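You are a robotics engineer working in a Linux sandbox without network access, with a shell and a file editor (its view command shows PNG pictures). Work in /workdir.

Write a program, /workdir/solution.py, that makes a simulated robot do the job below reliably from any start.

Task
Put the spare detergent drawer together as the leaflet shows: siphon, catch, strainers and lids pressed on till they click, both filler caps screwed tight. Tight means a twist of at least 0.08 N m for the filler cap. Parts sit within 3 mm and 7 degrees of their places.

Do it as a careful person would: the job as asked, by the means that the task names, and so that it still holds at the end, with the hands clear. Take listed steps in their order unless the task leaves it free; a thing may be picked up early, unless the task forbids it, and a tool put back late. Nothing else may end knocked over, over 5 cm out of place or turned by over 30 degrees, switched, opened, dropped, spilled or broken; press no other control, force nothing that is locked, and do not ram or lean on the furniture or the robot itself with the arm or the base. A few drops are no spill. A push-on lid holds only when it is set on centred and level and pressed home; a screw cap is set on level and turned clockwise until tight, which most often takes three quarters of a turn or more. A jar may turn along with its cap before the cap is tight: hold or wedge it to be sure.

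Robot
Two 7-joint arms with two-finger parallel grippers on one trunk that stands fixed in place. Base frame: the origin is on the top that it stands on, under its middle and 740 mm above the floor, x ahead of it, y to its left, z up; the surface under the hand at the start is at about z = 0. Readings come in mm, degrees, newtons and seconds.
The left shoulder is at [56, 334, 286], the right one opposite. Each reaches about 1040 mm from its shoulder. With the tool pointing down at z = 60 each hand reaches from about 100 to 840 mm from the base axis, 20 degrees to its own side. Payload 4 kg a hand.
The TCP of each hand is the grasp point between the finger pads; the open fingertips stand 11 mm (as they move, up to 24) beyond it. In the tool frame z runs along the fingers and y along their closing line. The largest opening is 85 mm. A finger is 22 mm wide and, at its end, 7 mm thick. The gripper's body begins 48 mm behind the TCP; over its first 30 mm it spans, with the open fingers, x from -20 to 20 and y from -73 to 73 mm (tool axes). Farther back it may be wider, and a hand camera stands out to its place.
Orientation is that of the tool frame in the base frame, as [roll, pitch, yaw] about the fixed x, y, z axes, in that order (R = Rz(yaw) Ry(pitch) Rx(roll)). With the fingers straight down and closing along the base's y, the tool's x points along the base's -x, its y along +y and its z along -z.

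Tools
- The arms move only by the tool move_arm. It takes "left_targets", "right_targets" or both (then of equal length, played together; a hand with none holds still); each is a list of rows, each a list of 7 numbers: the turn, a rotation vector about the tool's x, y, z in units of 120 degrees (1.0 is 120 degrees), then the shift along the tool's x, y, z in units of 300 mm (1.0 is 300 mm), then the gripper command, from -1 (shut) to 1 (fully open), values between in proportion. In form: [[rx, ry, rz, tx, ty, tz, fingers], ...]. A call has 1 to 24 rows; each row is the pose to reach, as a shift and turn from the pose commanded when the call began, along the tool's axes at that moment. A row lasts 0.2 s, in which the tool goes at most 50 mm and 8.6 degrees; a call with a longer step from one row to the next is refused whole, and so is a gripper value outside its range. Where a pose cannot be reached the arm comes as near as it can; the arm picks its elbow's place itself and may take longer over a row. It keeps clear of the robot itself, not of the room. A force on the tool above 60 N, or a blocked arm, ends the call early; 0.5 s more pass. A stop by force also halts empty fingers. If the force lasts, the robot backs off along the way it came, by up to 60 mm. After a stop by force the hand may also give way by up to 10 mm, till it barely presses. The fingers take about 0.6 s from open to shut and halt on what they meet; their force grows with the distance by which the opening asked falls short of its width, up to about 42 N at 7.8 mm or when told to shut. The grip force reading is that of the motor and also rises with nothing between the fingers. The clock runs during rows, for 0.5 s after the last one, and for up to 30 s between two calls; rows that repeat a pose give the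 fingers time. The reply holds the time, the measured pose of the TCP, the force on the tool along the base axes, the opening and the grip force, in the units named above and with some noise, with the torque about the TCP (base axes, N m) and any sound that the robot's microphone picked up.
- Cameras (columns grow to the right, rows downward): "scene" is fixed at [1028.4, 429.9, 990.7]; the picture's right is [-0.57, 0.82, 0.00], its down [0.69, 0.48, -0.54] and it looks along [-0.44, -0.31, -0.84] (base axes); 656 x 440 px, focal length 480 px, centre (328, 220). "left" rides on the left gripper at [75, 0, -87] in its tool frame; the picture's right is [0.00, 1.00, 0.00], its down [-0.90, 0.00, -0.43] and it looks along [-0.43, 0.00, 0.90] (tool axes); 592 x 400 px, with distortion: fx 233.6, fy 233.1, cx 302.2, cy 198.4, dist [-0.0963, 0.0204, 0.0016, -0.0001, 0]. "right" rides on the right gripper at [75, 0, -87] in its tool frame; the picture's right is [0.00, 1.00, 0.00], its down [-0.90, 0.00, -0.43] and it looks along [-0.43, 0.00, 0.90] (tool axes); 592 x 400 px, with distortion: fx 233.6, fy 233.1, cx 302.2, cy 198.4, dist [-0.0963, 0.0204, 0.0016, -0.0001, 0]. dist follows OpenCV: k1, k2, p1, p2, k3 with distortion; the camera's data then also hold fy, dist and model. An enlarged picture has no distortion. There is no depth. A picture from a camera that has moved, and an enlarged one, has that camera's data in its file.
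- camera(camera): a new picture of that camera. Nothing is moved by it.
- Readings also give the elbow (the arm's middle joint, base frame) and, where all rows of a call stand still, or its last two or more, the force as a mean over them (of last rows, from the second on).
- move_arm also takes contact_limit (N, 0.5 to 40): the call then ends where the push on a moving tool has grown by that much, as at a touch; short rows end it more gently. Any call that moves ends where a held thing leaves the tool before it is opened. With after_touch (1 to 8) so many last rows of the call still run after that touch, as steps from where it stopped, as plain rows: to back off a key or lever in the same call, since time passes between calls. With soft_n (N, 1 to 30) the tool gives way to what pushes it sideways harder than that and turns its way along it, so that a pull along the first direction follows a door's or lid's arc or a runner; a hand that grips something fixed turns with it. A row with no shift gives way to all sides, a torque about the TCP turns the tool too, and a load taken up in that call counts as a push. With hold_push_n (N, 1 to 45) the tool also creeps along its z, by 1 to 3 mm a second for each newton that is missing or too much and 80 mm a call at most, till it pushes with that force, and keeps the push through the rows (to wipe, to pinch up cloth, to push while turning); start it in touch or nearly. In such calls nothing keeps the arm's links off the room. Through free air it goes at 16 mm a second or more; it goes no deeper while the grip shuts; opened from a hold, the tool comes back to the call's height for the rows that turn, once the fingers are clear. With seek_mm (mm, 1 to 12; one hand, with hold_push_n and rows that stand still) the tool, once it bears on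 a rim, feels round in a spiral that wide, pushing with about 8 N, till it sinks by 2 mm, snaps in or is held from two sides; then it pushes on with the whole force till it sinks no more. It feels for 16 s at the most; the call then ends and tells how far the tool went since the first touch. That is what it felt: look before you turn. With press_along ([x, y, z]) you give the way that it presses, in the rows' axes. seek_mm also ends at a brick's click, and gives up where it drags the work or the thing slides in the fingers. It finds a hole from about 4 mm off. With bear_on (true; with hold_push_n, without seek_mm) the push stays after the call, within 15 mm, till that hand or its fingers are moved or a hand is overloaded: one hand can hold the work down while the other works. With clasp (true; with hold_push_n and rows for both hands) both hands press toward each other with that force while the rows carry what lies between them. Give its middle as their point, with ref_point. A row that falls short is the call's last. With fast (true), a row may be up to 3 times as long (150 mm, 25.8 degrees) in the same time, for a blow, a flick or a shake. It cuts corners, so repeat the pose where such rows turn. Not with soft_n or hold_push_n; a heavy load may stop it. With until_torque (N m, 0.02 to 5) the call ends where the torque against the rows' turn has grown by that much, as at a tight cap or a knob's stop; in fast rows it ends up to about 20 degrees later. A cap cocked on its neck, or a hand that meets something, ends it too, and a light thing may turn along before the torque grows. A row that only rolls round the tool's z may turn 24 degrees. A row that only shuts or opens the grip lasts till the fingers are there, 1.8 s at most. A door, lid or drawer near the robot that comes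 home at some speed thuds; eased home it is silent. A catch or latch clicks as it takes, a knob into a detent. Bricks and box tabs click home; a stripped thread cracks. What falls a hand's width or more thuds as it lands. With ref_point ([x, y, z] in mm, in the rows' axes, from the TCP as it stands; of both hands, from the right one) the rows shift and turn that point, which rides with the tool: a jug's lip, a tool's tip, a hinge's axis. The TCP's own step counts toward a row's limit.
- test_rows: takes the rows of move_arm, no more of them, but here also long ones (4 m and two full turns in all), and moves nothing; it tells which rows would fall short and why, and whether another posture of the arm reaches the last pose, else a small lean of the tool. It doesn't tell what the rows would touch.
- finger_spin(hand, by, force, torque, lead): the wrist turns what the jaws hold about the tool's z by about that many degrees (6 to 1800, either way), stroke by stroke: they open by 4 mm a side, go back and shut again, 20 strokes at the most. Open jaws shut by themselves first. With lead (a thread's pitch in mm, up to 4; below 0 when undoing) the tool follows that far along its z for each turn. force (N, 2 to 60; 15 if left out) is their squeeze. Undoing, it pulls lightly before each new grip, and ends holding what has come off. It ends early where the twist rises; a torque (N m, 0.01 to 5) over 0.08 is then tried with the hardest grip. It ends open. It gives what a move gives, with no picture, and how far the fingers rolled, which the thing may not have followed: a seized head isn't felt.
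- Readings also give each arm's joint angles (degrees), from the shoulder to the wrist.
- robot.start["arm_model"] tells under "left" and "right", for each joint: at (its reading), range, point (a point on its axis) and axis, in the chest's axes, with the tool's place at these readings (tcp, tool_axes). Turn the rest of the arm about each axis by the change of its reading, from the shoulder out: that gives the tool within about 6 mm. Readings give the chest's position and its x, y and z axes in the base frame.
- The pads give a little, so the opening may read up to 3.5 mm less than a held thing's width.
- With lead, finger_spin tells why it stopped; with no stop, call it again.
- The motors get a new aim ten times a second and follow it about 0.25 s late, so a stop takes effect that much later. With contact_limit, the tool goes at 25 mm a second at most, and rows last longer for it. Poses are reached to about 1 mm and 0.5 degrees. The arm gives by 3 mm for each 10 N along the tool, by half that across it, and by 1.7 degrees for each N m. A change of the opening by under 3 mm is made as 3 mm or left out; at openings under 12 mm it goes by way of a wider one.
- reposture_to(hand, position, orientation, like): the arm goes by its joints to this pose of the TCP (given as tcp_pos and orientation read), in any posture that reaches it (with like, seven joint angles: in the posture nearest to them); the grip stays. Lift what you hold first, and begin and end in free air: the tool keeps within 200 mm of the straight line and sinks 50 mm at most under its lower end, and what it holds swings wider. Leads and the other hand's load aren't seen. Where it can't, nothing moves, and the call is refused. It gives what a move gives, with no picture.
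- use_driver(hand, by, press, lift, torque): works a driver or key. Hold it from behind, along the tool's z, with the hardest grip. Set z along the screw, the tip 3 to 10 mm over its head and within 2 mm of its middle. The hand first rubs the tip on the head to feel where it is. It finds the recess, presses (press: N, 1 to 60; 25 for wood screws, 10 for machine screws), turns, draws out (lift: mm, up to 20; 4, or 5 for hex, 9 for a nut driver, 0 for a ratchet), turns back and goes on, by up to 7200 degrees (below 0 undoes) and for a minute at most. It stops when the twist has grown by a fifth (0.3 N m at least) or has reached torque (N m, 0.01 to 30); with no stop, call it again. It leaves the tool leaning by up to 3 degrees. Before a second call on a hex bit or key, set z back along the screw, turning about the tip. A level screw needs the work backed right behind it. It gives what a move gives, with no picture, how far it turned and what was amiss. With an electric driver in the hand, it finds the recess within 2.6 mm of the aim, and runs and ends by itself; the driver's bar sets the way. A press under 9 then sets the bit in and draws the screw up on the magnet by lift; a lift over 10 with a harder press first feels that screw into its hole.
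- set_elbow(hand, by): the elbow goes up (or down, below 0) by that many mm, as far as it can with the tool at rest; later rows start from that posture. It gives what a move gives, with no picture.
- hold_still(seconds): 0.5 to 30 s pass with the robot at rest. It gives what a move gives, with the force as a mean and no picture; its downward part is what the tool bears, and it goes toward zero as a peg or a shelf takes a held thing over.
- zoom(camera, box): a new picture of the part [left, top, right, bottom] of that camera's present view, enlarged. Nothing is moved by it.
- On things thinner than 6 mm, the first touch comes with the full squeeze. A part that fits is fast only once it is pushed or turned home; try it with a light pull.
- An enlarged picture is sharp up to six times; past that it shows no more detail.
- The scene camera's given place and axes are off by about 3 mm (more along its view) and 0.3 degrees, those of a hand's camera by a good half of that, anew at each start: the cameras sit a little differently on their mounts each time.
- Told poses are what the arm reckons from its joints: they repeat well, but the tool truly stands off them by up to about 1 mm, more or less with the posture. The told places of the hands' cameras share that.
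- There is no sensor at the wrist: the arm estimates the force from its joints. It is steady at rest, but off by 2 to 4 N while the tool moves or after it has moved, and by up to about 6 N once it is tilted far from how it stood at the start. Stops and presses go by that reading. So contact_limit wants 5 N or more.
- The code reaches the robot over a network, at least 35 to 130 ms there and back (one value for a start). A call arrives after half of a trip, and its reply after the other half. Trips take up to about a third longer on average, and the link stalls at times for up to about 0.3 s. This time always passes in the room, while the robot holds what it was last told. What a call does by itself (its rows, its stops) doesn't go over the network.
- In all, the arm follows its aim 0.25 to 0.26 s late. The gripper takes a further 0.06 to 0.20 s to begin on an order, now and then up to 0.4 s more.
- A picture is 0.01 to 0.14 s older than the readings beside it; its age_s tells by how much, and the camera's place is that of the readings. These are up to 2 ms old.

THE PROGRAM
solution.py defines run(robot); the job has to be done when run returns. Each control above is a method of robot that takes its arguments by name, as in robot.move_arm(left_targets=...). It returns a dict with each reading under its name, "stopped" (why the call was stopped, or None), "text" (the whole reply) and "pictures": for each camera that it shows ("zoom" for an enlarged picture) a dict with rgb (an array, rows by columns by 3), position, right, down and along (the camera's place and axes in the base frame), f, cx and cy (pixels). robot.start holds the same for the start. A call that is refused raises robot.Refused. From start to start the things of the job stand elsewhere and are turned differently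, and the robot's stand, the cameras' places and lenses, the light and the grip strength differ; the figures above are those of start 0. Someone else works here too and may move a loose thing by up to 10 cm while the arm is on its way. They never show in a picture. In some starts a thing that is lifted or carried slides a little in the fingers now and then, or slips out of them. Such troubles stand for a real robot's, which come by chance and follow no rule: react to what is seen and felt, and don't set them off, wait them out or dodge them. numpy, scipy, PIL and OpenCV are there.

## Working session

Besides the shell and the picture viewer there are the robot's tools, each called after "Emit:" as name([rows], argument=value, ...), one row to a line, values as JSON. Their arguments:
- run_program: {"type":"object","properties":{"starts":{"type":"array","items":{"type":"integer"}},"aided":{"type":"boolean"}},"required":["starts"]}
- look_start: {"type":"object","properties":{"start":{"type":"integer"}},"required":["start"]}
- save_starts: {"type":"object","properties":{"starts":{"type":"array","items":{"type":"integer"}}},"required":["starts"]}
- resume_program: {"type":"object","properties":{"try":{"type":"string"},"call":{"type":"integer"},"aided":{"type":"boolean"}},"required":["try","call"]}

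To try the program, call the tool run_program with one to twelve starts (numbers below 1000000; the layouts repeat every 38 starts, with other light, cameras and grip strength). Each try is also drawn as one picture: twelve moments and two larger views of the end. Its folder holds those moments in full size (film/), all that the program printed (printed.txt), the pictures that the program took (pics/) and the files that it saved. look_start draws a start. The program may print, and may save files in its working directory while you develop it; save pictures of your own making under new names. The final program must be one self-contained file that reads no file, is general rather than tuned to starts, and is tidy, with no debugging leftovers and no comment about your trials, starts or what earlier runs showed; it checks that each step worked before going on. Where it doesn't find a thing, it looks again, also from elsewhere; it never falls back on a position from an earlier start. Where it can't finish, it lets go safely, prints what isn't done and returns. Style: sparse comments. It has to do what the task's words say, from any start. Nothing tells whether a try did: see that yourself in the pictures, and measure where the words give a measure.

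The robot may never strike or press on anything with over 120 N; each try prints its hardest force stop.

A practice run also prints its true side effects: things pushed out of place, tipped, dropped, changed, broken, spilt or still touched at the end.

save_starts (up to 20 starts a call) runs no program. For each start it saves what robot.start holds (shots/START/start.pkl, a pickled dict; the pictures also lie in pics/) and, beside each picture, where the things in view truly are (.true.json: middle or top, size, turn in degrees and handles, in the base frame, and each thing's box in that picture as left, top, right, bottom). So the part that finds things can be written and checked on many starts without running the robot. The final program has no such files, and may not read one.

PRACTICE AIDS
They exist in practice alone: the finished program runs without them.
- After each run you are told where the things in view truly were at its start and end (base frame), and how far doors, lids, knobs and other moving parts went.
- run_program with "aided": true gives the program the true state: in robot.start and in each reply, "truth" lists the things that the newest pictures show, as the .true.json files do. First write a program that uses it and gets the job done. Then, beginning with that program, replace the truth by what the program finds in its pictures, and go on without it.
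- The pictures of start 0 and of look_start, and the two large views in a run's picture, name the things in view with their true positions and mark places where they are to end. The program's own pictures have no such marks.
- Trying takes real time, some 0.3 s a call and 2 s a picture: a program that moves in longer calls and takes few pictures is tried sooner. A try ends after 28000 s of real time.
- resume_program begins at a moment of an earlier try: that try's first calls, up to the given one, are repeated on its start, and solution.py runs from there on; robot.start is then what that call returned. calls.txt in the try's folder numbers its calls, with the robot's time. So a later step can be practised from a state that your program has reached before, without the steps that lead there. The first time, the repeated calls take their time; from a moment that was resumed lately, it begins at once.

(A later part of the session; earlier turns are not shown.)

View /workdir/runs/079_start598/film.png

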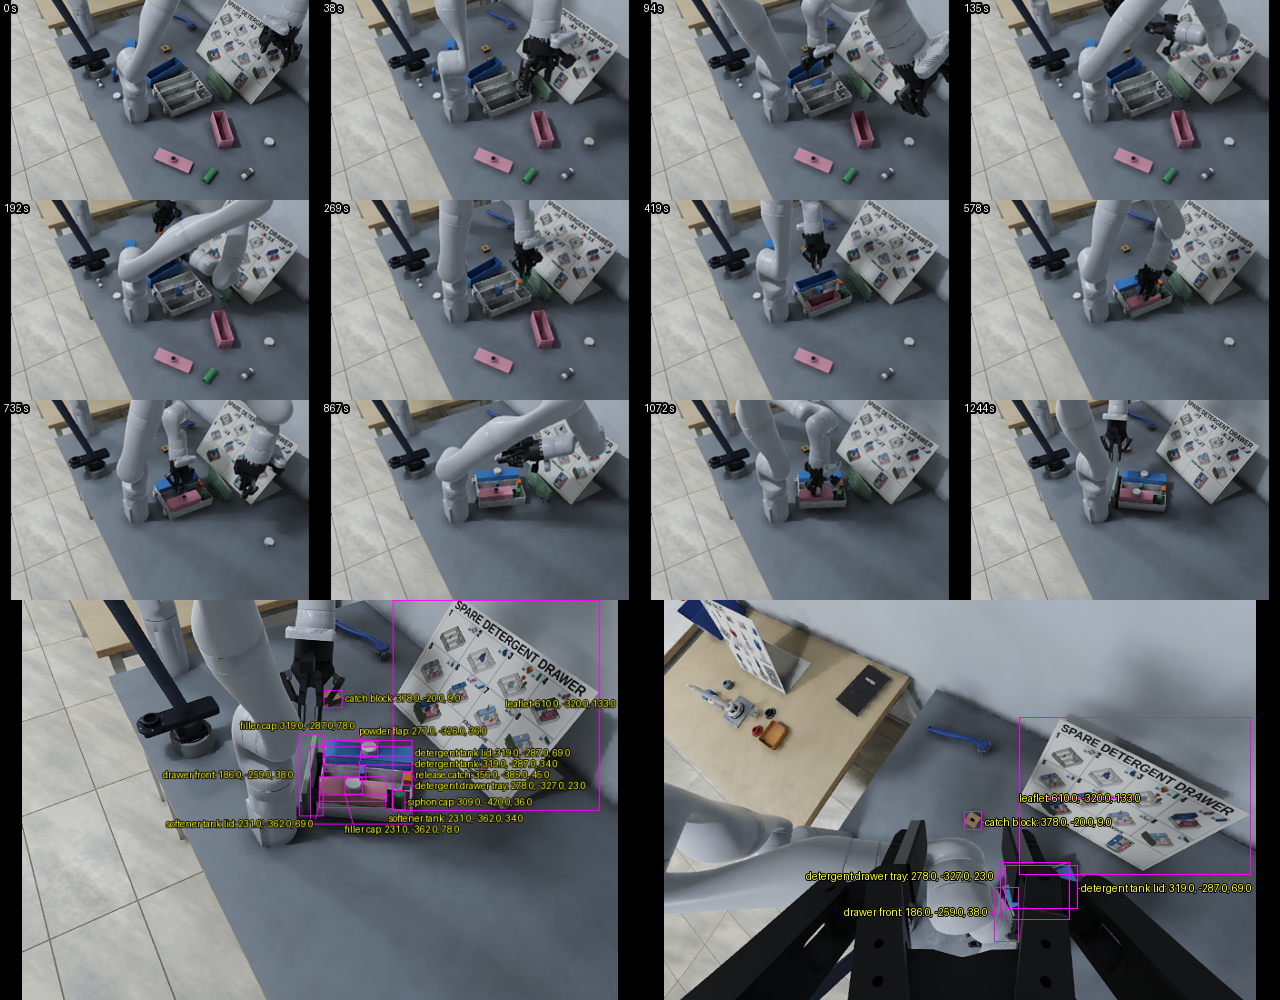

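View /workdir/runs/079_start594/film.png

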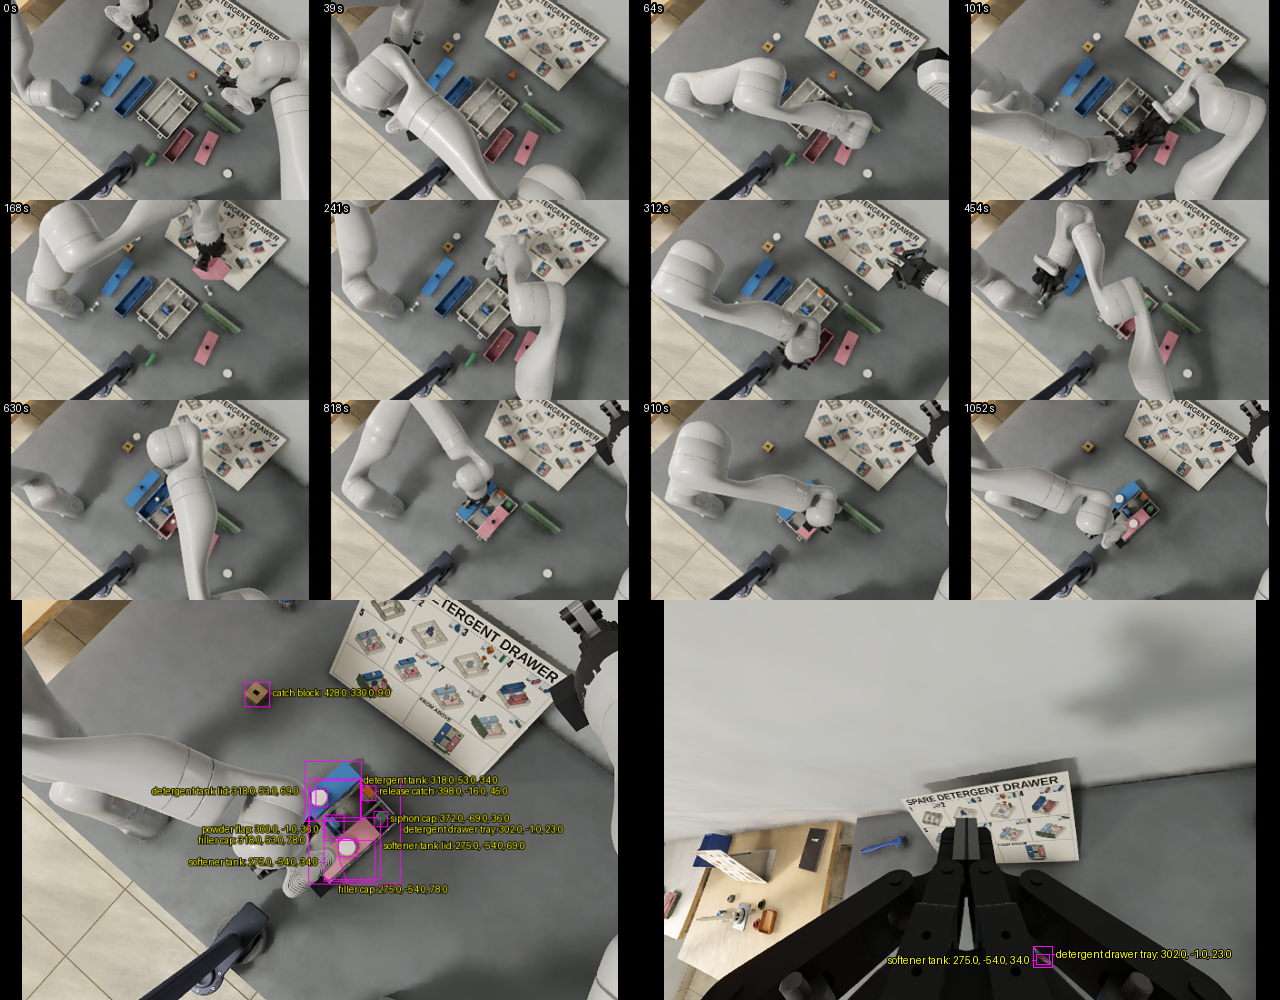

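```bash
cd /workdir && nproc && ls runs/*/log.txt | sed 's/runs\///; s/_start.*//' | uniq -c | awk '{printf "%s:%s ",$2,$1}'; echo; for r in 050 060 070 075 078; do d=$(ls -d runs/${r}_* | head -1); echo $d $(ls $d/pics | wc -l) $(ls $d/*.pkl 2>/dev/null | wc -l); done; cat > /tmp/t.py <<'E'
exec(open('/workdir/dev/replay.py').read())
job=state(sorted(glob.glob('runs/080_start604/state*.pkl'))[-1])
for s,a,b in((600,120,200),(603,120,175),(594,115,145),(594,550,620),(594,445,475)):
  R=f'runs/079_start{s}'
  for g in groups(R,a,b):
    h=job.hands[0]; v=rig(job,R,[g[0]],h,18)
    print(s,g[0],len(g),h.T[:3,3],Rotation.from_matrix(h.T[:3,:3]).as_euler('xyz',degrees=True))
E
python3 /tmp/t.py
```

```text
2
011:1 012:1 013:1 014:1 015:1 016:1 017:1 018:1 019:1 020:1 021:1 022:1 023:1 024:1 025:3 026:4 027:4 028:12 029:1 030:1 031:1 033:1 034:1 035:1 036:12 037:12 038:1 039:12 043:12 044:12 046:3 047:1 048:1 049:8 050:1 051:1 052:12 053:8 054:8 055:12 056:8 057:3 058:1 059:1 060:1 061:1 062:12 063:12 064:6 065:4 066:3 067:12 068:12 070:4 071:6 072:6 073:6 075:1 076:1 078:3 080:1 
runs/050_start25 0 3
runs/060_start3 0 2
runs/070_start20 126 5
runs/075_start584 134 4
runs/078_start14 756 32
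600 123 2 [544.2 157.9 126.8] [-179.9  -15.4   13.5]
600 127 1 [542.1 157.3  46.4] [179.9 -15.   13. ]
600 132 1 [541.9 156.5 129. ] [179.9 -15.   13. ]
600 134 1 [317.5 -33.2 199.9] [-167.   -22.1   59.8]
600 138 1 [367.4  71.8 193.8] [-96.6 -11.9 154.8]
600 140 1 [351.6  34.6 189.5] [-97.  -11.7 154.8]
600 145 1 [338.9   9.3 186.1] [-97.6 -12.  154.8]
600 150 3 [423.5  -2.9 140.3] [-179.7   -0.1   91. ]
600 155 3 [426.5  -3.6  98.5] [-180.     0.3   90.5]
600 183 2 [425.1  -2.2 151.2] [179.8   0.3  90.8]
600 189 3 [ 376.6 -301.6  124.8] [-179.7  -45.1  -59.9]
600 194 1 [ 376.4 -302.4   53.6] [-179.8  -45.1  -59.8]
600 199 1 [ 375.5 -302.9  126.4] [-179.8  -45.1  -59.8]
603 120 2 [227.6 199.6 126.4] [ 180.   -15.  -151.6]
603 124 1 [227.7 200.1  45.6] [ 180.   -15.  -151.6]
603 129 1 [227.9 200.5 127.8] [ 180.   -15.1 -151.5]
603 131 1 [417.3  -1.  186.3] [-150.5  -73.8   92.1]
603 135 1 [389.9  66.1 274.7] [-150.2   -7.7 -149.3]
603 137 1 [397.2  44.2 236.9] [-150.8   -7.7 -149.2]
603 142 1 [401.6  30.6 212.6] [-150.8   -7.7 -148.9]
603 145 3 [ 380.2 -195.8  139.1] [-179.7    1.3  -85.8]
603 150 3 [ 381.4 -196.3   93.3] [-180.     1.6  -85.8]
603 171 2 [ 380.7 -196.   150. ] [-179.7    2.1  -85.9]
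594 115 1 [525.   20.8 123.9] [-179.9    0.  -171. ]
594 118 1 [524.9  22.2  50.1] [-179.9   -0.  -171.5]
594 123 1 [525.   22.  127.6] [-179.9   -0.  -171.5]
594 126 1 [ 230.4 -116.3  149.2] [-147.1  -58.1  136.3]
594 130 1 [171.2 -75.6 233.6] [-151.4  -16.6 -104.7]
594 132 1 [187.7 -90.2 196. ] [-151.4  -16.5 -104.7]
594 137 1 [ 198.9 -100.2  172. ] [-151.4  -16.5 -104.7]
594 141 5 [ 85.1 -35.9 261.3] [-177.1   -9.2  -91.7]
594 550 1 [ 292.5 -223.9  133.9] [180.   -0.1 101.5]
594 553 1 [ 292.2 -222.7   53.7] [-180.    -0.2  101.5]
594 558 1 [ 292.9 -222.2  136. ] [180.   -0.2 101.5]
594 560 3 [283.4 -49.  134.4] [-179.5    0.2   87.9]
594 565 3 [283.4 -49.3 107.2] [-179.5    0.1   88. ]
594 611 3 [283.8 -49.  134.1] [-179.4    0.1   87.5]
594 616 3 [280.3 -50.4 108. ] [-179.8   -1.7   87.5]
594 447 1 [385.  116.6 196. ] [-138.1   22.1  112.6]
594 450 3 [283.1 -48.8 153.4] [-179.8    0.1   87.6]
594 455 3 [283.3 -48.6  84.2] [-179.7    0.    87.7]
594 472 2 [283.9 -47.9 152. ] [-179.6    0.6   88.2]ls: cannot access 'runs/050_start25/pics': No such file or directory
ls: cannot access 'runs/060_start3/pics': No such file or directory
```

```bash
cd /workdir && ls -d runs/*/pics | sed 's/runs\///; s/_start.*//' | uniq -c | awk '{printf "%s:%s ",$2,$1}'; echo; cat > dev/holds.py <<'E'
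# collects the hold pictures of logged tries
exec(open('/workdir/dev/replay.py').read())
import re
def cases():
    out=[]
    for R in sorted(glob.glob('runs/*/pics')):
        R=R[:-5]
        if not os.path.exists(R+'/log.txt'): continue
        L=open(R+'/log.txt').read().split('\n')
        if any('BIAS' in l for l in L): continue
        for i,l in enumerate(L):
            m=re.match(r' *[\d.]+ #(\d+) insert (.*)$',l)
            if not m or not os.path.exists(f'{R}/state{int(m[1]):04d}.pkl'): continue
            rest=[]
            for k in L[i+1:]:
                if re.match(r' *[\d.]+ #\d+ (insert|take|recover|press|screw|set_down|hand_over|withdraw)',k): break
                rest.append(k)
            dips=sum('cont=6' in k for k in rest); bad=any('TROUBLE' in k for k in rest)
            g=[g for g in groups(R,int(m[1])+1,int(m[1])+25) if len(g)==3][:2]
            if dips and len(g)==2: out.append((R,int(m[1]),m[2],dips,bad,[x[0] for x in g]))
    return out
E
cat > /tmp/t.py <<'E'
exec(open('/workdir/dev/holds.py').read())
C=cases(); pickle.dump(C,open('/tmp/cases.pkl','wb'))
import collections
d=collections.defaultdict(list)
for c in C: d[c[2][:14]].append(str(c[3])+'!'*c[4])
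for k,v in d.items(): print(k,len(v),' '.join(v))
E
python3 /tmp/t.py
```

```text
039:1 069:12 070:4 071:6 072:6 073:6 074:12 075:1 076:1 077:1 078:3 079:12 080:1 081:1 
powder flap 24 1 4 1 1 1 1 3 2 1! 2! 1 1! 1! 1! 1! 1! 1! 1! 1 1 1 1 1 1
release catch 2 1 1
siphon cap 1 1
softener tank 4 20! 20! 20! 15
strainer of th 1 1
softener lid 1 2
filler cap of  1 1
drawer front 1 1
```

```bash
cd /workdir && grep -n "def calibrate" -A28 src/*.py | cut -d- -f3- | head -60; grep -n "def survey" -A22 src/h_sight.py; sed -n 78,103p src/b_parts.py; head -12 runs/079_start594/calls.txt | tr '\n' ';'
```

```text
src/h_sight.py:167:    def calibrate(self, hand):
        """Find how the camera sits on its mount from where it sees the open finger pads."""
        pads = pad_shape(85)
        views = [hand.look(apply(hand.T, solid.points * (1.3, 1, 1) + 3 * s * Y))
                 for solid, s in zip(pads.solids, (1, -1))]
        links = Shape([block(30, (44 * s, 63 * s), (-50, -28)) for s in (1, -1)], step=20)
        for view in views:
            view.blockers = [(links, hand.T)]
        found = max((fit(pads, hand.T @ pose(p=(x, 0, z)), views, spread(1.5, 0.1))
                     for x in (-2, 2) for z in (-5, -2.5, 0, 2.5, 5)), key=lambda found: found.score)
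        hand.calibrated = found.score > 0.7
        if hand.calibrated:
            hand.mount = inverse(views[0].told) @ hand.T @ inverse(found.T) @ views[0].T

    def overview(self):
        """Whole pictures from all three cameras."""
        height, width = self.robot.start['pictures']['scene']['rgb'].shape[:2]
        picture = self.robot.zoom(camera='scene', box=[0, 0, width, height])['pictures']['zoom']
        arms = [piece for hand in self.hands for piece in hand.blockers()]
        scene = View(picture, blockers=arms, balance=table_balance(View(picture, blockers=arms)))
        return [hand.look() for hand in self.hands] + [scene]

    def find_large(self):
        views = self.overview()
        for thing in (self.leaflet, self.tray):
            if not thing.known:
                masks = [uncovered(view, self.room.screens()) for view in views]
                guesses = sightings(thing.kind, views, masks, most=12)
                fits = [self.identify(thing, views, T, wobble=3.0) for T in guesses]
324:    def survey(self):
325-        """Find everything on the table."""
326-        for hand in self.hands:
327-            hand.set_fingers(85)
328-            hand.feel(shifted(hand.T, max(420 - hand.T[2, 3], 0) * Z))
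329-            hand.balance = table_balance(hand.look())
330-            self.calibrate(hand)
331-        self.find_large()
332-        self.search([self.tray], np.mean([hand.T[:3, 3] for hand in self.hands], 0) * (1, 1, 0), 450, (330, 440), [])
333-        views = [self.look_round(hand) for hand in self.hands]
334-        with contextlib.suppress(Trouble):  # what is missing is looked for again when it is needed
335-            self.search(self.parts, self.tray.middle, 450, (330, 440), views)
336-        self.tray.tumbled = False
337-        self.check_ends(views)
338-        for view in views:
339-            self.note_clutter(view)
340-        for a, b in itertools.combinations(self.parts, 2):
341-            if a.kind is b.kind and a.known and b.known and (a.middle - b.middle) @ (a.home - b.home)[:3, 3] < 0:
342-                a.local, b.local = b.local, a.local
343-
344-    def note_clutter(self, view):
345-        """Keep clear of whatever else is brightly coloured; wood and floor tiles are not."""
346-        spots = table_grid(25) + 20 * Z

def hue(angle, full, width):
    """How much pixels, balanced so that the table is grey 100, look like a colour (0 to 1)."""
    c, s = np.float32(np.cos(np.radians(angle))), np.float32(np.sin(np.radians(angle)))

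    def likeness(rgb):
        a, b = chroma(rgb)
        along, aside = a * c + b * s, b * c - a * s
        return np.clip(along / full, 0, 1) * np.exp(-(aside / (0.04 + width * np.abs(along))) ** 2)
    return likeness


def pale(bright, warm):
    """Likewise for things that are brighter and warmer than the table but have no colour."""
    def likeness(rgb):
        a, b = chroma(rgb)
        level = np.log(np.asarray(rgb, np.float32).mean(-1) / 100 + 0.01)
        return np.maximum(np.minimum(bright * level + warm * (a - b), 2.5 - np.hypot(a, b) / 0.1), -0.5)
    return likeness


blue, pink, orange, tan = hue(146, 0.45, 0.25), hue(10, 0.3, 0.3), hue(-54, 0.65, 0.3), hue(-64, 0.4, 0.2)
green, pale_green = hue(217, 0.45, 0.2), hue(236, 0.18, 0.25)
white, paper, cream = pale(0.8, 1.5), pale(0.8, 1.6), pale(0.15, 5)


1 1.4 s move_arm;2 1.4 s zoom;3 1.5 s zoom;4 1.6 s zoom;5 4.0 s move_arm;6 4.0 s zoom;7 4.1 s zoom;8 4.2 s zoom;9 5.5 s zoom;10 5.5 s zoom;11 5.6 s zoom;12 11.7 s zoom;
```

```bash
cd /workdir && cat runs/079_start594/pics/$(ls runs/079_start594/pics | grep zoom.json | sed -n 100p); cat > /tmp/mk.py <<'E'
exec(open('/workdir/dev/replay.py').read())
job=state(sorted(glob.glob('runs/080_start604/state*.pkl'))[-1])
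out=[]
for R in sorted(glob.glob('runs/07[49]_*'))[int(sys.argv[1])::2]:
    for h,z in zip(job.hands,(2,6)):
        h.mount=np.eye(4); h.balance=(1,1,1)
        v=rig(job,R,[z],h,85); h.balance=table_balance(v[0])
        v=rig(job,R,[z+1,z+2],h,85); it=iter(v); h.look=lambda p=None:next(it); job.calibrate(h)
    G=groups(R,60,9999); k=0
    for a,b in zip(G,G[1:]):
        if len(a)==3 and len(b)==3 and b[0]-a[0]==5:
            best=None
            for h in job.hands:
                for pi in (0,1,2,5,7,8,9):
                    p=job.parts[pi]; v=rig(job,R,[b[0]],h,18); g=p.kind.grasps
                    zt=h.T[2,3]-g.poses[:,2,3]
                    home={0:3.8,1:45,2:6.2,5:8.2,7:57.3,8:57.3,9:69.9}[pi]
                    ok=np.flatnonzero((np.abs(g.poses[:,2,:3]-h.T[2,:3]).max(1)<.06)&(zt>home+p.entry)&(zt<home+p.entry+45))
                    for i in ok[:4]:
                        v[0].blockers=[(finger_shape(int(g.widths[i])),h.T)]
                        st=h.T@inverse(g.poses[i])
                        if not v[0].inside(v[0].project(apply(st,p.shape.middle))[None],60).all(): continue
                        f=fit(p.shape,st,v,spread((1.2,.6,.8),(.7,1.5,.7),h.T[:3,:3]),p.kind.tint)
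                        if f.seen>.2 and (best is None or f.score>best[0]): best=(f.score,pi,h.name,h.mount,h.balance,int(g.widths[i]),inverse(g.poses[i]),inverse(h.T)@f.T)
            if best and best[0]>.68: out.append((R,a[0],b[0])+best)
    print(R,[(o[4],round(o[3],2)) for o in out if o[0]==R],flush=True)
pickle.dump(out,open(f'/tmp/holds{sys.argv[1]}.pkl','wb'))
E
export OMP_NUM_THREADS=1 OPENBLAS_NUM_THREADS=1; time (timeout 400 python3 /tmp/mk.py 0 & timeout 400 python3 /tmp/mk.py 1; wait) 2>&1 | sed 's/np.float[36][24]//g'
```

```text
{"position": [79.1, -95.9, 358.8], "right": [-0.9985, 0.0212, -0.0489], "down": [0.0066, 0.9599, 0.2803], "along": [0.0529, 0.2795, -0.9587], "f": 988.9, "cx": 893.4, "cy": 638.7, "age_s": 0.03}runs/074_start582 [(1, (0.76))]
runs/074_start583 [(1, (0.73))]
runs/074_start584 [(0, (0.81))]
runs/074_start585 [(1, (0.73)), (2, (0.68)), (7, (0.74))]
runs/074_start586 [(0, (0.73)), (1, (0.75)), (2, (0.68))]
runs/074_start587 [(0, (0.73)), (1, (0.74))]
runs/074_start588 [(0, (0.73)), (1, (0.74))]
runs/074_start589 [(0, (0.74)), (1, (0.83)), (2, (0.7))]
runs/074_start590 [(0, (0.68)), (1, (0.82))]
runs/074_start591 [(0, (0.75)), (1, (0.84))]
runs/074_start592 [(0, (0.7)), (1, (0.71))]
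runs/074_start593 [(0, (0.75)), (1, (0.76))]
runs/079_start594 [(0, (0.75)), (1, (0.75))]
runs/079_start595 [(0, (0.72)), (1, (0.77))]
runs/079_start596 [(0, (0.7)), (9, (0.69))]
runs/079_start597 [(1, (0.81))]
runs/079_start598 [(1, (0.85))]
runs/079_start599 [(1, (0.8))]
runs/079_start600 [(1, (0.74)), (2, (0.73))]
runs/079_start601 [(0, (0.68)), (1, (0.88)), (9, (0.68))]
runs/079_start602 [(0, (0.73)), (1, (0.74)), (2, (0.69))]
runs/079_start603 [(1, (0.72))]
runs/079_start604 [(1, (0.8)), (1, (0.71)), (2, (0.69))]
runs/079_start605 [(0, (0.74))]
real	3m27.805s
user	6m38.632s
sys	0m2.182s
```

```bash
cd /workdir && cat > /tmp/ev.py <<'E'
exec(open('/workdir/dev/replay.py').read())
def log(*a): pass
job=state(sorted(glob.glob('runs/080_start604/state*.pkl'))[-1])
job.room.screens=lambda *a:[]
job.is_reversed=lambda *a:False
old=Sight.check_load
exec(open('/tmp/new.py').read())
H=pickle.load(open(f'/tmp/holds{sys.argv[1]}.pkl','rb')); rng=np.random.default_rng(int(sys.argv[1])); res=[]
for R,a,b,s,pi,hn,mount,bal,w,nom,ref in H:
    if sys.argv[2]=='catch' and pi!=1 or sys.argv[2]=='rest' and pi==1: continue
    h=job.hands[hn=='right']; h.mount,h.balance=mount,bal; p=job.parts[pi]; h.load=p
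    for n in (a,b):
        rig(job,R,[n],h,w); mid=apply(ref,p.shape.middle) if pi==1 else 10*Z; tip=np.array([0,0,p.shape.low[2]])
        for mode in sys.argv[3:]:
            tw=np.r_[rng.normal(size=3)*.6,np.radians(rng.normal(size=3)*.7)]
            if mode[0]=='m': tw+=np.r_[rng.normal()*1.5,0,rng.normal()*2,0,np.radians(rng.choice([-1,1])*rng.uniform(5,12)),0]
            if mode[0]=='l': tw+=np.r_[rng.normal()*1.5,0,rng.normal()*2,0,np.radians(rng.choice([-1,1])*rng.uniform(20,28)),0]
            row=[]
            for f in (old,new):
                p.gripped=twisted(ref,tw,mid); p.put(h.T@p.gripped,h); p.sure=Z; p.mishaps=int(mode[1]); t=time.time()
                try: f(job,h)
                except Trouble: pass
                d=apply(inverse(ref)@p.local,tip)-tip
                row+=[np.degrees(np.arccos(np.clip(ref[:3,2]@p.local[:3,2],-1,1))),np.hypot(*d[:2]),abs(d[2]),time.time()-t]
            res.append((pi,mode,row))
pickle.dump(res,open(f'/tmp/res{sys.argv[1]}.pkl','wb'))
E
cat > /tmp/sum.py <<'E'
import pickle,numpy as np
r=sum((pickle.load(open(f'/tmp/res{i}.pkl','rb')) for i in(0,1)),[])
for k in sorted({x[:2] for x in r}):
    A=np.array([x[2] for x in r if x[:2]==k])
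    print(k,len(A),*[f'| ang>4 {(B[:,0]>4).mean():.2f} xy>1.5 {(B[:,1]>1.5).mean():.2f} xy>3 {(B[:,1]>3).mean():.2f} z>2.5 {(B[:,2]>2.5).mean():.2f} med {np.median(B[:,1]):.2f} t {B[:,3].mean():.2f}' for B in(A[:,:4],A[:,4:])])
E
cat > /tmp/new.py <<'E'
def new(self, hand):
        part, axes = hand.load, hand.T[:3, :3]
        views, start = [hand.look(around(part.shape, part.T, 10))], hand.T @ part.gripped
        firm = spread((1.2, 0.3, 0.15), (0.5, 1.2, 0.5), axes @ np.c_[np.cross(Y, part.sure), Y, part.sure])
        found = self.measure(part, views, firm, start)
        fall, rival = unit(-Z + axes[:, 1] * axes[2, 1]), 0
        guesses = [(0, 0.3, 0.85), (0, 1, 0.85), (0, 3, 0.5)]
        if part.mishaps and part.kind.is_small:
            guesses += [(tilt, 0.6, 0.85) for tilt in (-11, 11, -24, 24)]
        for tilt, doubt, good in guesses:
            if found.score < good:
                prior = np.c_[spread((max(doubt,1), 0.5, doubt), (1, 8 * doubt, 1), axes), np.r_[4 * min(doubt,1) * fall, 0, 0, 0]]
                slid = self.measure(part, views, prior, twisted(start, np.r_[0, 0, 0, np.radians(tilt) * axes[:, 1]], apply(hand.T, 20*Z)))
                if slid.score > max(rival, found.score + (0.03 if part.mishaps else 0.12)):
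                    found, part.gripped = slid, inverse(hand.T) @ slid.T
                rival = max(rival, slid.score + 0.03)
        if found.score < 0.3:
            raise Trouble(f'the {part.name} does not sit in the fingers as it should')
        self.note_hold(part, found, views)
E
export OMP_NUM_THREADS=1 OPENBLAS_NUM_THREADS=1; time (timeout 300 python3 /tmp/ev.py 0 catch s0 s0 s0 s1 m0 m1 l0 l1 & timeout 300 python3 /tmp/ev.py 1 catch s0 s0 s0 s1 m0 m1 l0 l1; wait); python3 /tmp/sum.py
```

```text
(1, 'l0') 44 | ang>4 0.48 xy>1.5 0.45 xy>3 0.43 z>2.5 0.23 med 1.02 t 0.05 | ang>4 0.52 xy>1.5 0.48 xy>3 0.43 z>2.5 0.23 med 1.21 t 0.08
(1, 'l1') 44 | ang>4 0.43 xy>1.5 0.41 xy>3 0.30 z>2.5 0.14 med 0.42 t 0.05 | ang>4 0.25 xy>1.5 0.27 xy>3 0.23 z>2.5 0.11 med 0.29 t 0.15
(1, 'm0') 44 | ang>4 0.32 xy>1.5 0.27 xy>3 0.14 z>2.5 0.09 med 0.37 t 0.05 | ang>4 0.45 xy>1.5 0.43 xy>3 0.27 z>2.5 0.05 med 1.06 t 0.06
(1, 'm1') 44 | ang>4 0.25 xy>1.5 0.23 xy>3 0.14 z>2.5 0.09 med 0.29 t 0.05 | ang>4 0.23 xy>1.5 0.20 xy>3 0.16 z>2.5 0.02 med 0.34 t 0.15
(1, 's0') 132 | ang>4 0.00 xy>1.5 0.02 xy>3 0.00 z>2.5 0.00 med 0.26 t 0.05 | ang>4 0.00 xy>1.5 0.02 xy>3 0.00 z>2.5 0.00 med 0.26 t 0.07
(1, 's1') 44 | ang>4 0.02 xy>1.5 0.00 xy>3 0.00 z>2.5 0.02 med 0.25 t 0.04 | ang>4 0.11 xy>1.5 0.11 xy>3 0.11 z>2.5 0.02 med 0.26 t 0.14
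real	0m26.554s
user	0m51.549s
sys	0m0.160s
```

```bash
cd /workdir && sed -n 1,166p src/h_sight.py; grep -n "def silhouette\|def uncovered" -A14 src/g_search.py
```

```text
# ---------------------------------------------------------------- getting about

class Motion:
    def __init__(self, robot):
        self.robot = robot
        self.hands = left, right = Hand(robot, 'left'), Hand(robot, 'right')
        left.other, right.other = right, left
        self.leaflet, self.tray, self.block, self.parts = the_things()
        self.things = [self.tray, self.block] + self.parts
        self.room = Room(self.hands, self.leaflet, self.tray, self.things)

    def rise(self, hand, height=TRAVEL):
        lift = height - lowest(hand.boxes().at(hand.T))[0]
        goal = shifted(hand.aim, lift * Z)
        if lift > 2 and (reply := hand.feel(goal))['stopped']:
            hand.expect(reply, goal)

    def travel(self, hand, T, q, then=None, meeting=False):
        """Go through free air to a tool pose; the other arm makes way for it and for the pose that follows."""
        room, q = self.room, hand.arm.follow(q, T, 6)[0]
        if np.abs(q - hand.q).max() < 6 and hand.is_at(T, 25):
            return hand.move(T)
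        ends = q if then is None else np.r_[q, hand.arm.follow(q, then, 6)[0]]
        free = meeting or hand.body(ends).gap(room.other_arm(hand, 25)).min() > 15
        way = room.route(hand, q[0]) if free else None
        for entangled in (False, True):
            if way is None and entangled:
                self.make_way(hand, room.other_arm(hand, 0))
            if way is None and not meeting:
                self.make_way(hand.other, hand.body(np.r_[np.linspace(hand.q, q[0], 4)[1:3], ends]).flat())
            if way is None and (entangled or not meeting):
                way = room.route(hand, q[0])
        if way is None:
            hand.missed.append(T)
            raise Trouble(f'the {hand.name} hand has no free way')
        try:
            for posture in way:
                hand.swing(posture)
        except Trouble:
            hand.missed.append(T)
            raise

    def make_way(self, hand, avoid):
        for refuge in self.room.refuges(hand, avoid)[:5]:
            way = self.room.route(hand, refuge)
            if way is not None:
                for posture in way:
                    hand.swing(posture)
                return


# ---------------------------------------------------------------- finding and measuring

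def levelled(T):
    return pose(turn(Z, np.degrees(np.arctan2(T[1, 0], T[0, 0]))), np.r_[T[:2, 3], 0])


def around(shape, T, margin):
    return apply(T, shape.middle + CORNERS * ((shape.high - shape.low) / 2 + margin))


class Sight(Motion):
    SHARP = 0.48  # the score of edges that show a known thing even in a shadow

    def measure(self, thing, views, prior, start=None, **options):
        """Fit a thing's shape to some views, the other known things being in the way."""
        start = thing.T if start is None else start
        found = fit(thing.shape, start, views, prior, thing.kind.tint, self.room.screens([thing]), **options)
        if thing.kind.turns > 4:
            middle = apply(found.T, thing.shape.middle)
            R = aligned(start[:3, 2], found.T[:3, 2]) @ start[:3, :3]
            found.T = pose(R, middle - R @ thing.shape.middle)
        return found

    def is_reversed(self, thing, found, views):
        """Whether a thing's mouth is not at the end where a fit has it."""
        if thing.kind.mouth is None or found.score < 0.3:
            return False
        own, other = (hollowness(thing.kind, T, views[0], self.room.screens([thing]), facing)
                      for T, facing in ((found.T, 0.45), (found.T @ thing.kind.flip, 0.3)))
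        return own < 0.1 or other > (0.25 if thing.tumbled else 0.35)

    def settled(self, thing, T, eye):
        """The nearest way to lie on the table, or on what is underneath, in the same line of sight."""
        middle, turns = apply(T, thing.shape.middle), (T @ thing.kind.symmetries)[:, :3, :3]
        rest, R = max(itertools.product(thing.kind.rests, turns), key=lambda pair: pair[0][2, :3] @ pair[1][2])
        R = aligned(R @ rest[2, :3], Z) @ R
        levels = np.arange(0, max(lowest(thing.shape.boxes.at(T))[0], 0) + 6, 0.25)
        column = balls(middle * (1, 1, 0) + levels[:, None, None] * Z, 0)
        inside = column.gap(self.room.obstacles(thing, clutter=False)) < 0
        height = levels[inside].max(initial=0) + apply(rest, thing.shape.middle)[2]
        return pose(R, middle + (height - middle[2]) * (eye - middle) / (eye - middle)[2] - R @ thing.shape.middle)

    def locate(self, thing, views, start, doubt, **options):
        """Fit a thing that lies near a pose; one that has tumbled may also lean on other things."""
        shift, measure = doubt * probe_depth(thing.kind), functools.partial(self.measure, thing, views, **options)
        flat = spread((shift, shift, 0.2), (0.2, 0.2, 50 * shift / thing.shape.reach))
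        fits = [measure(flat, start)]
        if not thing.tumbled:
            return fits[0]
        fits += [measure(spread((shift, shift, lean), 1.5 * lean), start) for lean in (2, 9)]
        fits.sort(key=lambda found: -found.score)
        lying = measure(flat, self.settled(thing, fits[0].T, views[0].eye))
        for found in fits:
            boxes = thing.shape.boxes.at(found.T)
            leans = -8 < boxes.gap(self.room.obstacles(thing))[0] < 3
            alike = (np.abs(found.T - lying.T)[2] < (0.15, 0.15, 0.15, 5)).all()
            if lowest(boxes)[0] > -5 and found.score > lying.score + 0.08 + 0.1 * alike + 0.15 * (not leans):
                return found
        return lying

    def identify(self, thing, views, start, doubt=1.3, **options):
        """Measure a thing that lies near a pose, and rate the result by edges and colour."""
        found = self.locate(thing, views, start, doubt, **options)
        if self.is_reversed(thing, found, views):
            if thing.tumbled or found.T[2, 2] < 0.7:
                found = self.locate(thing, views, found.T @ thing.kind.flip, 0.6, **options)
            found.score *= 0.5 if self.is_reversed(thing, found, views) else 1
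        return self.rated(thing, found, views)

    def vessels(self):
        return [t for t in self.things[::-1] if t.kind.is_vessel and t.known]

    def vessel_round(self, thing, T):
        """The tank or the tray in which a small thing at a pose lies, if any."""
        middle = apply(T, thing.shape.middle)
        return next((t for t in self.vessels() if thing.kind.is_small and t.encloses(middle)), None)

    def rated(self, thing, found, views):
        vessel = self.vessel_round(thing, found.T) if thing.tumbled else None
        found.worth = found.score * stands_out(thing.kind, found.T, views, self.room.screens([thing]), vessel)
        if vessel is self.tray and thing.kind.tint is white:  # where it has no room, it is only a patch of light
            nudged = np.array([shifted(found.T, step + 3 * Z) for step in table_grid(1.5, (-9, 10), (-9, 10))])
            found.worth *= 1 if thing.shape.boxes.at(nudged).gap(self.room.obstacles(thing)).max() > -1 else 0.4
        return found

    def reconsider(self, thing, found, view):
        """Try a tumbled thing rolled about its long axis, in all the views that have shown it there."""
        middle, axis = apply(found.T, thing.shape.middle), (thing.shape.high - thing.shape.low).argmax()
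        earlier = [(seen, T) for seen, T in thing.glimpses
                   if np.linalg.norm(apply(T, thing.shape.middle) - middle) < thing.shape.reach][-2:]
        views, options = [view] + [seen for seen, _ in earlier], {'wobble': 0.7 * bool(earlier)}
        rolls = range(0, 360, 360 if axis == 2 and thing.kind.turns > 4 else 30)
        starts = [twisted(found.T, np.r_[0, 0, 0, np.radians(roll) * found.T[:3, axis]], middle) for roll in rolls]
        shift = probe_depth(thing.kind)
        fits = [self.rated(thing, self.measure(thing, views, spread((shift, shift, 9), 10), T, **options), views)
                for T in starts + [T for _, T in earlier]]
        fits.sort(key=lambda other: -other.worth)
        best = max((self.identify(thing, views, T, 0.6, **options) for T in (found.T, fits[0].T, fits[:2][-1].T)),
                   key=lambda other: other.worth)
        return best if best.worth > 0.6 * found.worth else found

    def remeasure(self, thing, view):
        """Measure the things next to a tumbled one, which it may have knocked aside."""
        for other in self.things:
            if other.known and other.base is None and not other.tumbled:
                group, shape = self.built() if other is self.tray else ([other], other.shape)
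                if thing.shape.boxes.at(thing.T).gap(shape.boxes.at(other.T), 30.0)[0] < 30:
                    stayed, *moved = (fit(shape, other.T, [view], spread((by, by, 0), (0, 0, 40 * by / shape.reach)),
                                          None, self.room.screens(group)) for by in (0.7, 4, 12))
                    best = max(moved, key=lambda found: found.score)
                    if best.seen > 0.3 and best.score > max(stayed.score + 0.12, 0.45):
                        other.put(best.T)

59:def uncovered(view, others):
60-    """The pixels that show the table or things not yet known."""
61-    pixels = np.stack(np.meshgrid(*(np.arange(1, n, 3) for n in view.size)), -1)
62-    seen = view.sees(view.on_level(pixels.reshape(-1, 2), 2), others).reshape(pixels.shape[:2])
63-    seen = cv2.resize(seen.astype(np.uint8), view.size, interpolation=cv2.INTER_NEAREST)
64-    return cv2.erode(seen, np.ones((3, 3))) > 0
65-
66-
67-def colour_map(kind, view, mask, shaded):
68-    """How much each pixel has a kind's colour, and the same averaged over the kind's size."""
69-    size = kind.shape.reach * view.f / view.eye[2]
70-    likeness = kind.tint(cv2.GaussianBlur(view.rgb, (0, 0), 0.22 * probe_depth(kind)))
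71-    if kind.tint is white:
72-        levels = np.clip(np.where(mask, likeness, 0) * 100 + 100, 0, 255).astype(np.uint8)
73-        ground = cv2.medianBlur(levels, 2 * min(int(1.5 * size), 100) + 1).astype(np.float32)
```

```bash
cd /workdir && grep -n "def stands_out" -A22 src/g_search.py; cat > /tmp/new.py <<'E'
def misfit(kind, T, view):
    pixels = np.stack(np.meshgrid(*(np.arange(4, n - 4, 3.0) for n in view.size)), -1)
    seen, rays = kind.tint(view.colours(pixels)).ravel() > 0.6, view.rays(pixels).reshape(-1, 3)
    distance, back = np.linalg.norm(apply(T, kind.shape.middle) - view.eye), inverse(T)
    drawn = kind.shape.hides(apply(back, view.eye), apply(back, view.eye + 2 * distance * rays))
    return (seen != drawn).sum() / max(seen.sum(),drawn.sum(), 1)
K=float(os.environ.get('K',3))
def new(self, hand):
        part, axes = hand.load, hand.T[:3, :3]
        views, start = [hand.look(around(part.shape, part.T, 10))], hand.T @ part.gripped
        def hold(prior, tilt=0):
            f = self.measure(part, views, prior, twisted(start, np.r_[0, 0, 0, np.radians(tilt) * axes[:, 1]], apply(hand.T, 20*Z)))
            f.worth = f.score - K * misfit(part.kind, f.T, views[0])
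            return f
        firm = spread((1.2, 0.3, 0.15), (0.5, 1.2, 0.5), axes @ np.c_[np.cross(Y, part.sure), Y, part.sure])
        found = hold(firm)
        fall = unit(-Z + axes[:, 1] * axes[2, 1])
        for doubt, good in ((1, 0.85), (3, 0.5)):
            if found.worth < good and (doubt==1 or found.score<good):
                prior = np.c_[spread((doubt, 0.3, doubt), (1, 8 * doubt, 1), axes), np.r_[4 * fall, 0, 0, 0]]
                slid = max([hold(prior)]+[hold(0.6*prior, t) for t in (-27,-18,-9,0,9,18,27)], key=lambda f: f.worth)
                if slid.worth > found.worth + (0.03 if part.mishaps else 0.12):
                    found, part.gripped = slid, inverse(hand.T) @ slid.T
        if found.score < 0.3:
            raise Trouble(f'the {part.name} does not sit in the fingers as it should')
        self.note_hold(part, found, views)
E
export OMP_NUM_THREADS=1 OPENBLAS_NUM_THREADS=1; time (timeout 300 python3 /tmp/ev.py 0 catch s0 s0 s1 m0 m1 l0 l1 & timeout 300 python3 /tmp/ev.py 1 catch s0 s0 s1 m0 m1 l0 l1; wait); python3 /tmp/sum.py
```

```text
119:def stands_out(kind, T, views, others, vessel=None):
120-    """How clearly the views show a kind's colour within its outline at a pose; a vessel round it tints its edges."""
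121-    samples, depth = [], probe_depth(kind) * (2.2 if vessel else 0.7)
122-    beside = [(shape, at) for shape, at in others if not vessel or shape is not vessel.shape]
123-    for view in views:
124-        pairs = apply(T, probes(kind.coloured, apply(inverse(T), view.eye), depth, 40))
125-        pixels = view.project(pairs)
126-        seen = view.sees(pairs[:, 0], others) & view.sees(view.on_level(pixels[:, 1], pairs[:, 1, 2].min() - 1), beside)
127-        samples.append(np.where(seen[:, None], kind.tint(view.colours(pixels, 1.5)), np.nan))
128-    return clearness(np.concatenate(samples), 10 + 12 * len(views))
129-
130-
131-def hollowness(kind, T, view, others, least_facing):
132-    """How much darker a view shows a thing's mouth than its rim; NaN where it does not show them."""
133-    pairs, facing = apply(T, kind.mouth), np.sign(kind.mouth[0, 0, 2] - 1) * T[:3, 2]
134-    pairs = pairs[view.sees(pairs[:, 0], others) & view.sees(pairs[:, 1], others)
135-                  & (unit(view.eye - pairs[:, 1]) @ facing > least_facing)]
136-    if len(pairs) < 12:
137-        return np.nan
138-    levels = np.log(view.colours(view.project(pairs), 1).sum(-1) + 20)
139-    return np.median(levels[:, 0] - levels[:, 1:].min(1))
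(1, 'l0') 44 | ang>4 0.59 xy>1.5 0.57 xy>3 0.48 z>2.5 0.39 med 2.68 t 0.05 | ang>4 0.45 xy>1.5 0.41 xy>3 0.34 z>2.5 0.20 med 0.61 t 0.29
(1, 'l1') 44 | ang>4 0.43 xy>1.5 0.39 xy>3 0.27 z>2.5 0.14 med 0.47 t 0.05 | ang>4 0.27 xy>1.5 0.32 xy>3 0.14 z>2.5 0.18 med 0.47 t 0.30
(1, 'm0') 44 | ang>4 0.30 xy>1.5 0.25 xy>3 0.23 z>2.5 0.02 med 0.39 t 0.05 | ang>4 0.41 xy>1.5 0.39 xy>3 0.34 z>2.5 0.02 med 0.53 t 0.29
(1, 'm1') 44 | ang>4 0.25 xy>1.5 0.25 xy>3 0.18 z>2.5 0.02 med 0.44 t 0.05 | ang>4 0.27 xy>1.5 0.25 xy>3 0.23 z>2.5 0.05 med 0.39 t 0.30
(1, 's0') 88 | ang>4 0.00 xy>1.5 0.00 xy>3 0.00 z>2.5 0.00 med 0.31 t 0.04 | ang>4 0.02 xy>1.5 0.02 xy>3 0.00 z>2.5 0.00 med 0.31 t 0.29
(1, 's1') 44 | ang>4 0.05 xy>1.5 0.02 xy>3 0.00 z>2.5 0.05 med 0.30 t 0.04 | ang>4 0.23 xy>1.5 0.23 xy>3 0.11 z>2.5 0.05 med 0.31 t 0.29
real	0m53.810s
user	1m39.266s
sys	0m6.205s
```

```bash
cd /workdir && cat > /tmp/t.py <<'E'
exec(open('/workdir/dev/replay.py').read())
job=state(sorted(glob.glob('runs/080_start604/state*.pkl'))[-1])
exec(open('/tmp/new.py').read())
H=sum((pickle.load(open(f'/tmp/holds{i}.pkl','rb')) for i in (0,1)),[]); ims=[]
for R,a,b,s,pi,hn,mount,bal,w,nom,ref in H:
    if pi!=1: continue
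    h=job.hands[hn=='right']; h.mount,h.balance=mount,bal; p=job.parts[pi]; view=rig(job,R,[b],h,w)[0]; T=h.T@ref; kind=p.kind
    pixels = np.stack(np.meshgrid(*(np.arange(0, n, 1.0) for n in view.size)), -1)
    seen, rays = kind.tint(view.colours(pixels)) > 0.6, view.rays(pixels).reshape(-1, 3)
    distance, back = np.linalg.norm(apply(T, kind.shape.middle) - view.eye), inverse(T)
    drawn = kind.shape.hides(apply(back, view.eye), apply(back, view.eye + 2 * distance * rays)).reshape(seen.shape)
    im=_draw(view,[]); im[seen&~drawn]=(0,255,0); im[drawn&~seen]=(255,0,255)
    im=cv2.resize(im[40:360,170:420],(250,320)); cv2.putText(im,f'{R[-3:]} {misfit(kind,T,view):.3f}',(2,18),0,.6,(0,0,255),2); ims.append(im)
sheet(ims,6,.9)
E
python3 /tmp/t.py
```

```text
(no output)
```

View /tmp/m.png

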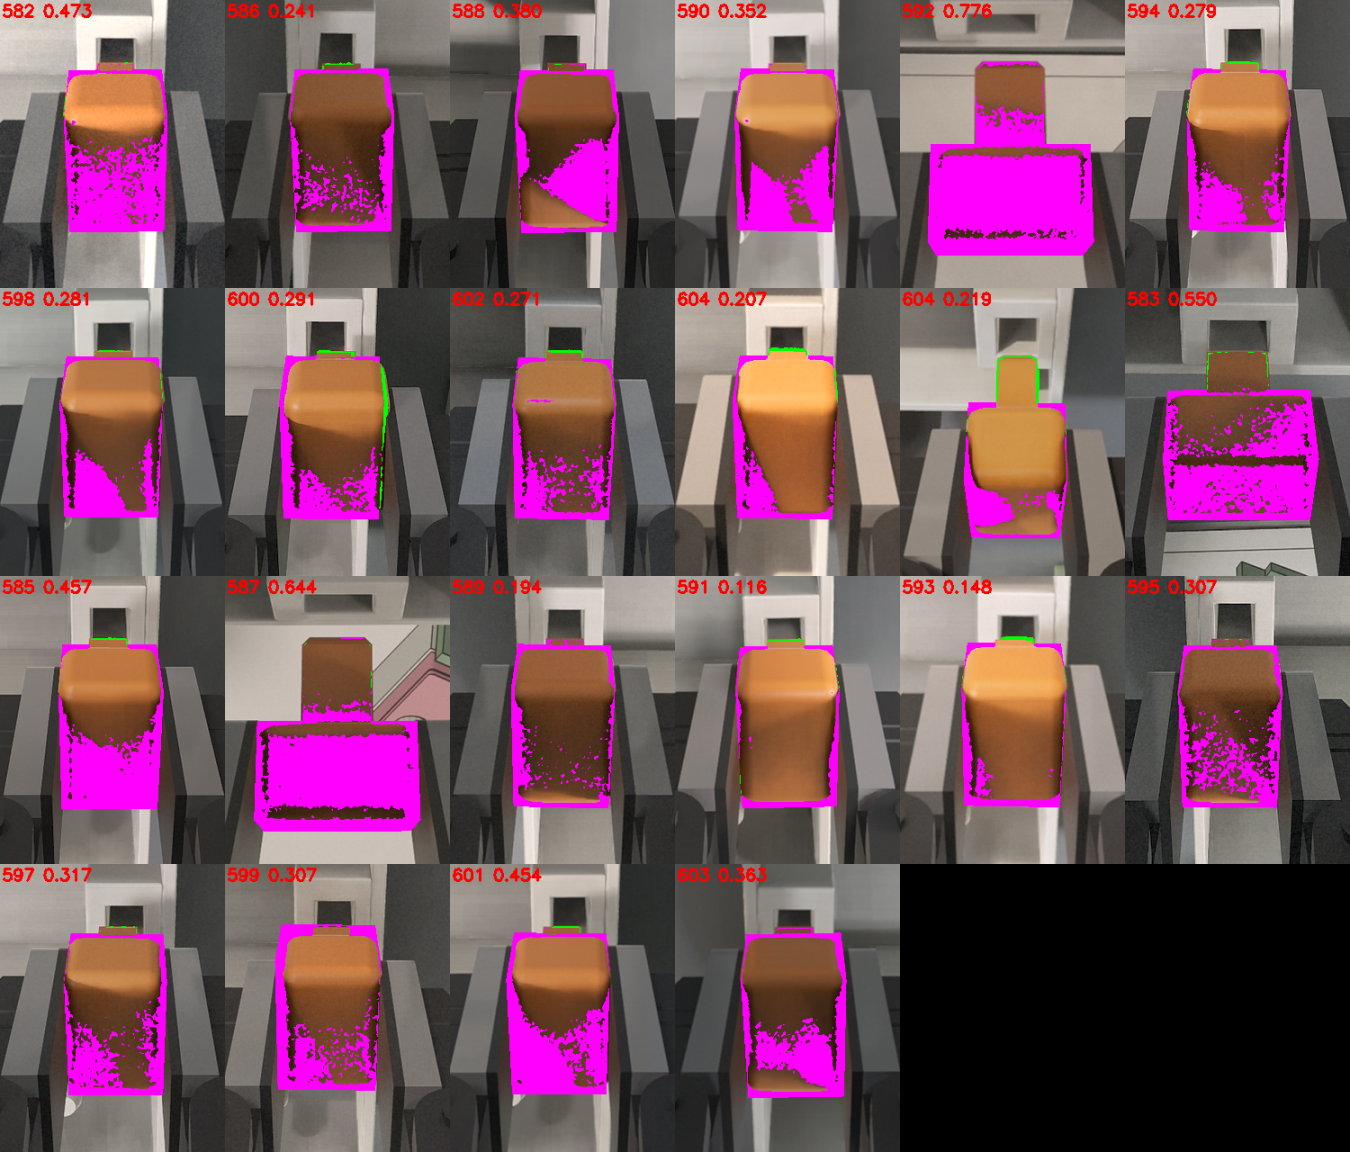

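```bash
cd /workdir && grep -n "def chroma" -A5 src/b_parts.py; python3 - <<'E'
s=open('/tmp/new.py').read()
s='''def masks(kind, T, view):
    drawn = np.zeros(view.size[::-1], np.uint8)
    ring = circle(2, 0) @ view.T[:3, :3].T
    for solid in kind.shape.solids:
        outline = view.project(apply(T, solid.points)[:, None] + solid.radius * ring).reshape(-1, 2)
        cv2.fillConvexPoly(drawn, cv2.convexHull(np.int32(16 * outline)), 1, shift=4)
    if not hasattr(view,'m'):
        red, green, blue = cv2.split(cv2.GaussianBlur(view.rgb, (0, 0), 1.2))
        view.m = (red > 2.2 * blue + 3) & (red > 1.3 * green)
    return view.m, drawn>0
def misfit(kind, T, view):
    seen,drawn=masks(kind,T,view)
    return (seen != drawn).sum() / max(seen.sum(),drawn.sum(), 1)
K='''+s.split('\nK=')[1]
open('/tmp/new.py','w').write(s)
E
grep -n "def circle" -A5 src/*.py; cat > /tmp/t.py <<'E'
exec(open('/workdir/dev/replay.py').read())
job=state(sorted(glob.glob('runs/080_start604/state*.pkl'))[-1])
exec(open('/tmp/new.py').read())
ims=[]
for i in (0,1):
  H=pickle.load(open(f'/tmp/holds{i}.pkl','rb'))
  for j,(R,a,b,s,pi,hn,mount,bal,w,nom,ref) in enumerate(H):
    if pi!=1: continue
    h=job.hands[hn=='right']; h.mount,h.balance=mount,bal; p=job.parts[pi]; view=rig(job,R,[b],h,w)[0]; kind=p.kind
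    c=[fit(p.shape,h.T@pose(p=(x,y,0))@nom,[view],spread((.8,.5,.8),(.7,1.5,.7),h.T[:3,:3]),kind.tint) for x in(-2,0,2) for y in(-1.5,0,1.5)]
    T=min(c,key=lambda f:3*misfit(kind,f.T,view)-f.score).T; H[j]=H[j][:-1]+(inverse(h.T)@T,)
    seen,drawn=masks(kind,T,view)
    im=_draw(view,[]); im[seen&~drawn]=(0,255,0); im[drawn&~seen]=(255,0,255)
    im=cv2.resize(im[40:360,170:420],(250,320)); cv2.putText(im,f'{R[-3:]} {misfit(kind,T,view):.3f} {misfit(kind,h.T@ref,view):.3f}',(2,18),0,.6,(0,0,255),2); ims.append(im)
  pickle.dump(H,open(f'/tmp/holds{i}.pkl','wb'))
sheet(ims,6,.9)
E
python3 /tmp/t.py
```

```text
74:def chroma(rgb):
75-    logs = np.log(np.asarray(rgb, np.float32) + 6)
76-    return logs[..., 0] - logs[..., 1], logs[..., 2] - logs[..., 1]
77-
78-
79-def hue(angle, full, width):
src/a_geometry.py:161:def circle(diameter, z, at=(0, 0), sides=24):
src/a_geometry.py-162-    a = np.arange(sides) * 2 * np.pi / sides
src/a_geometry.py-163-    return np.c_[at[0] + diameter / 2 * np.cos(a), at[1] + diameter / 2 * np.sin(a), np.full(sides, float(z))]
src/a_geometry.py-164-
src/a_geometry.py-165-
src/a_geometry.py-166-def oblong(x, y, z, at=(0, 0)):
```

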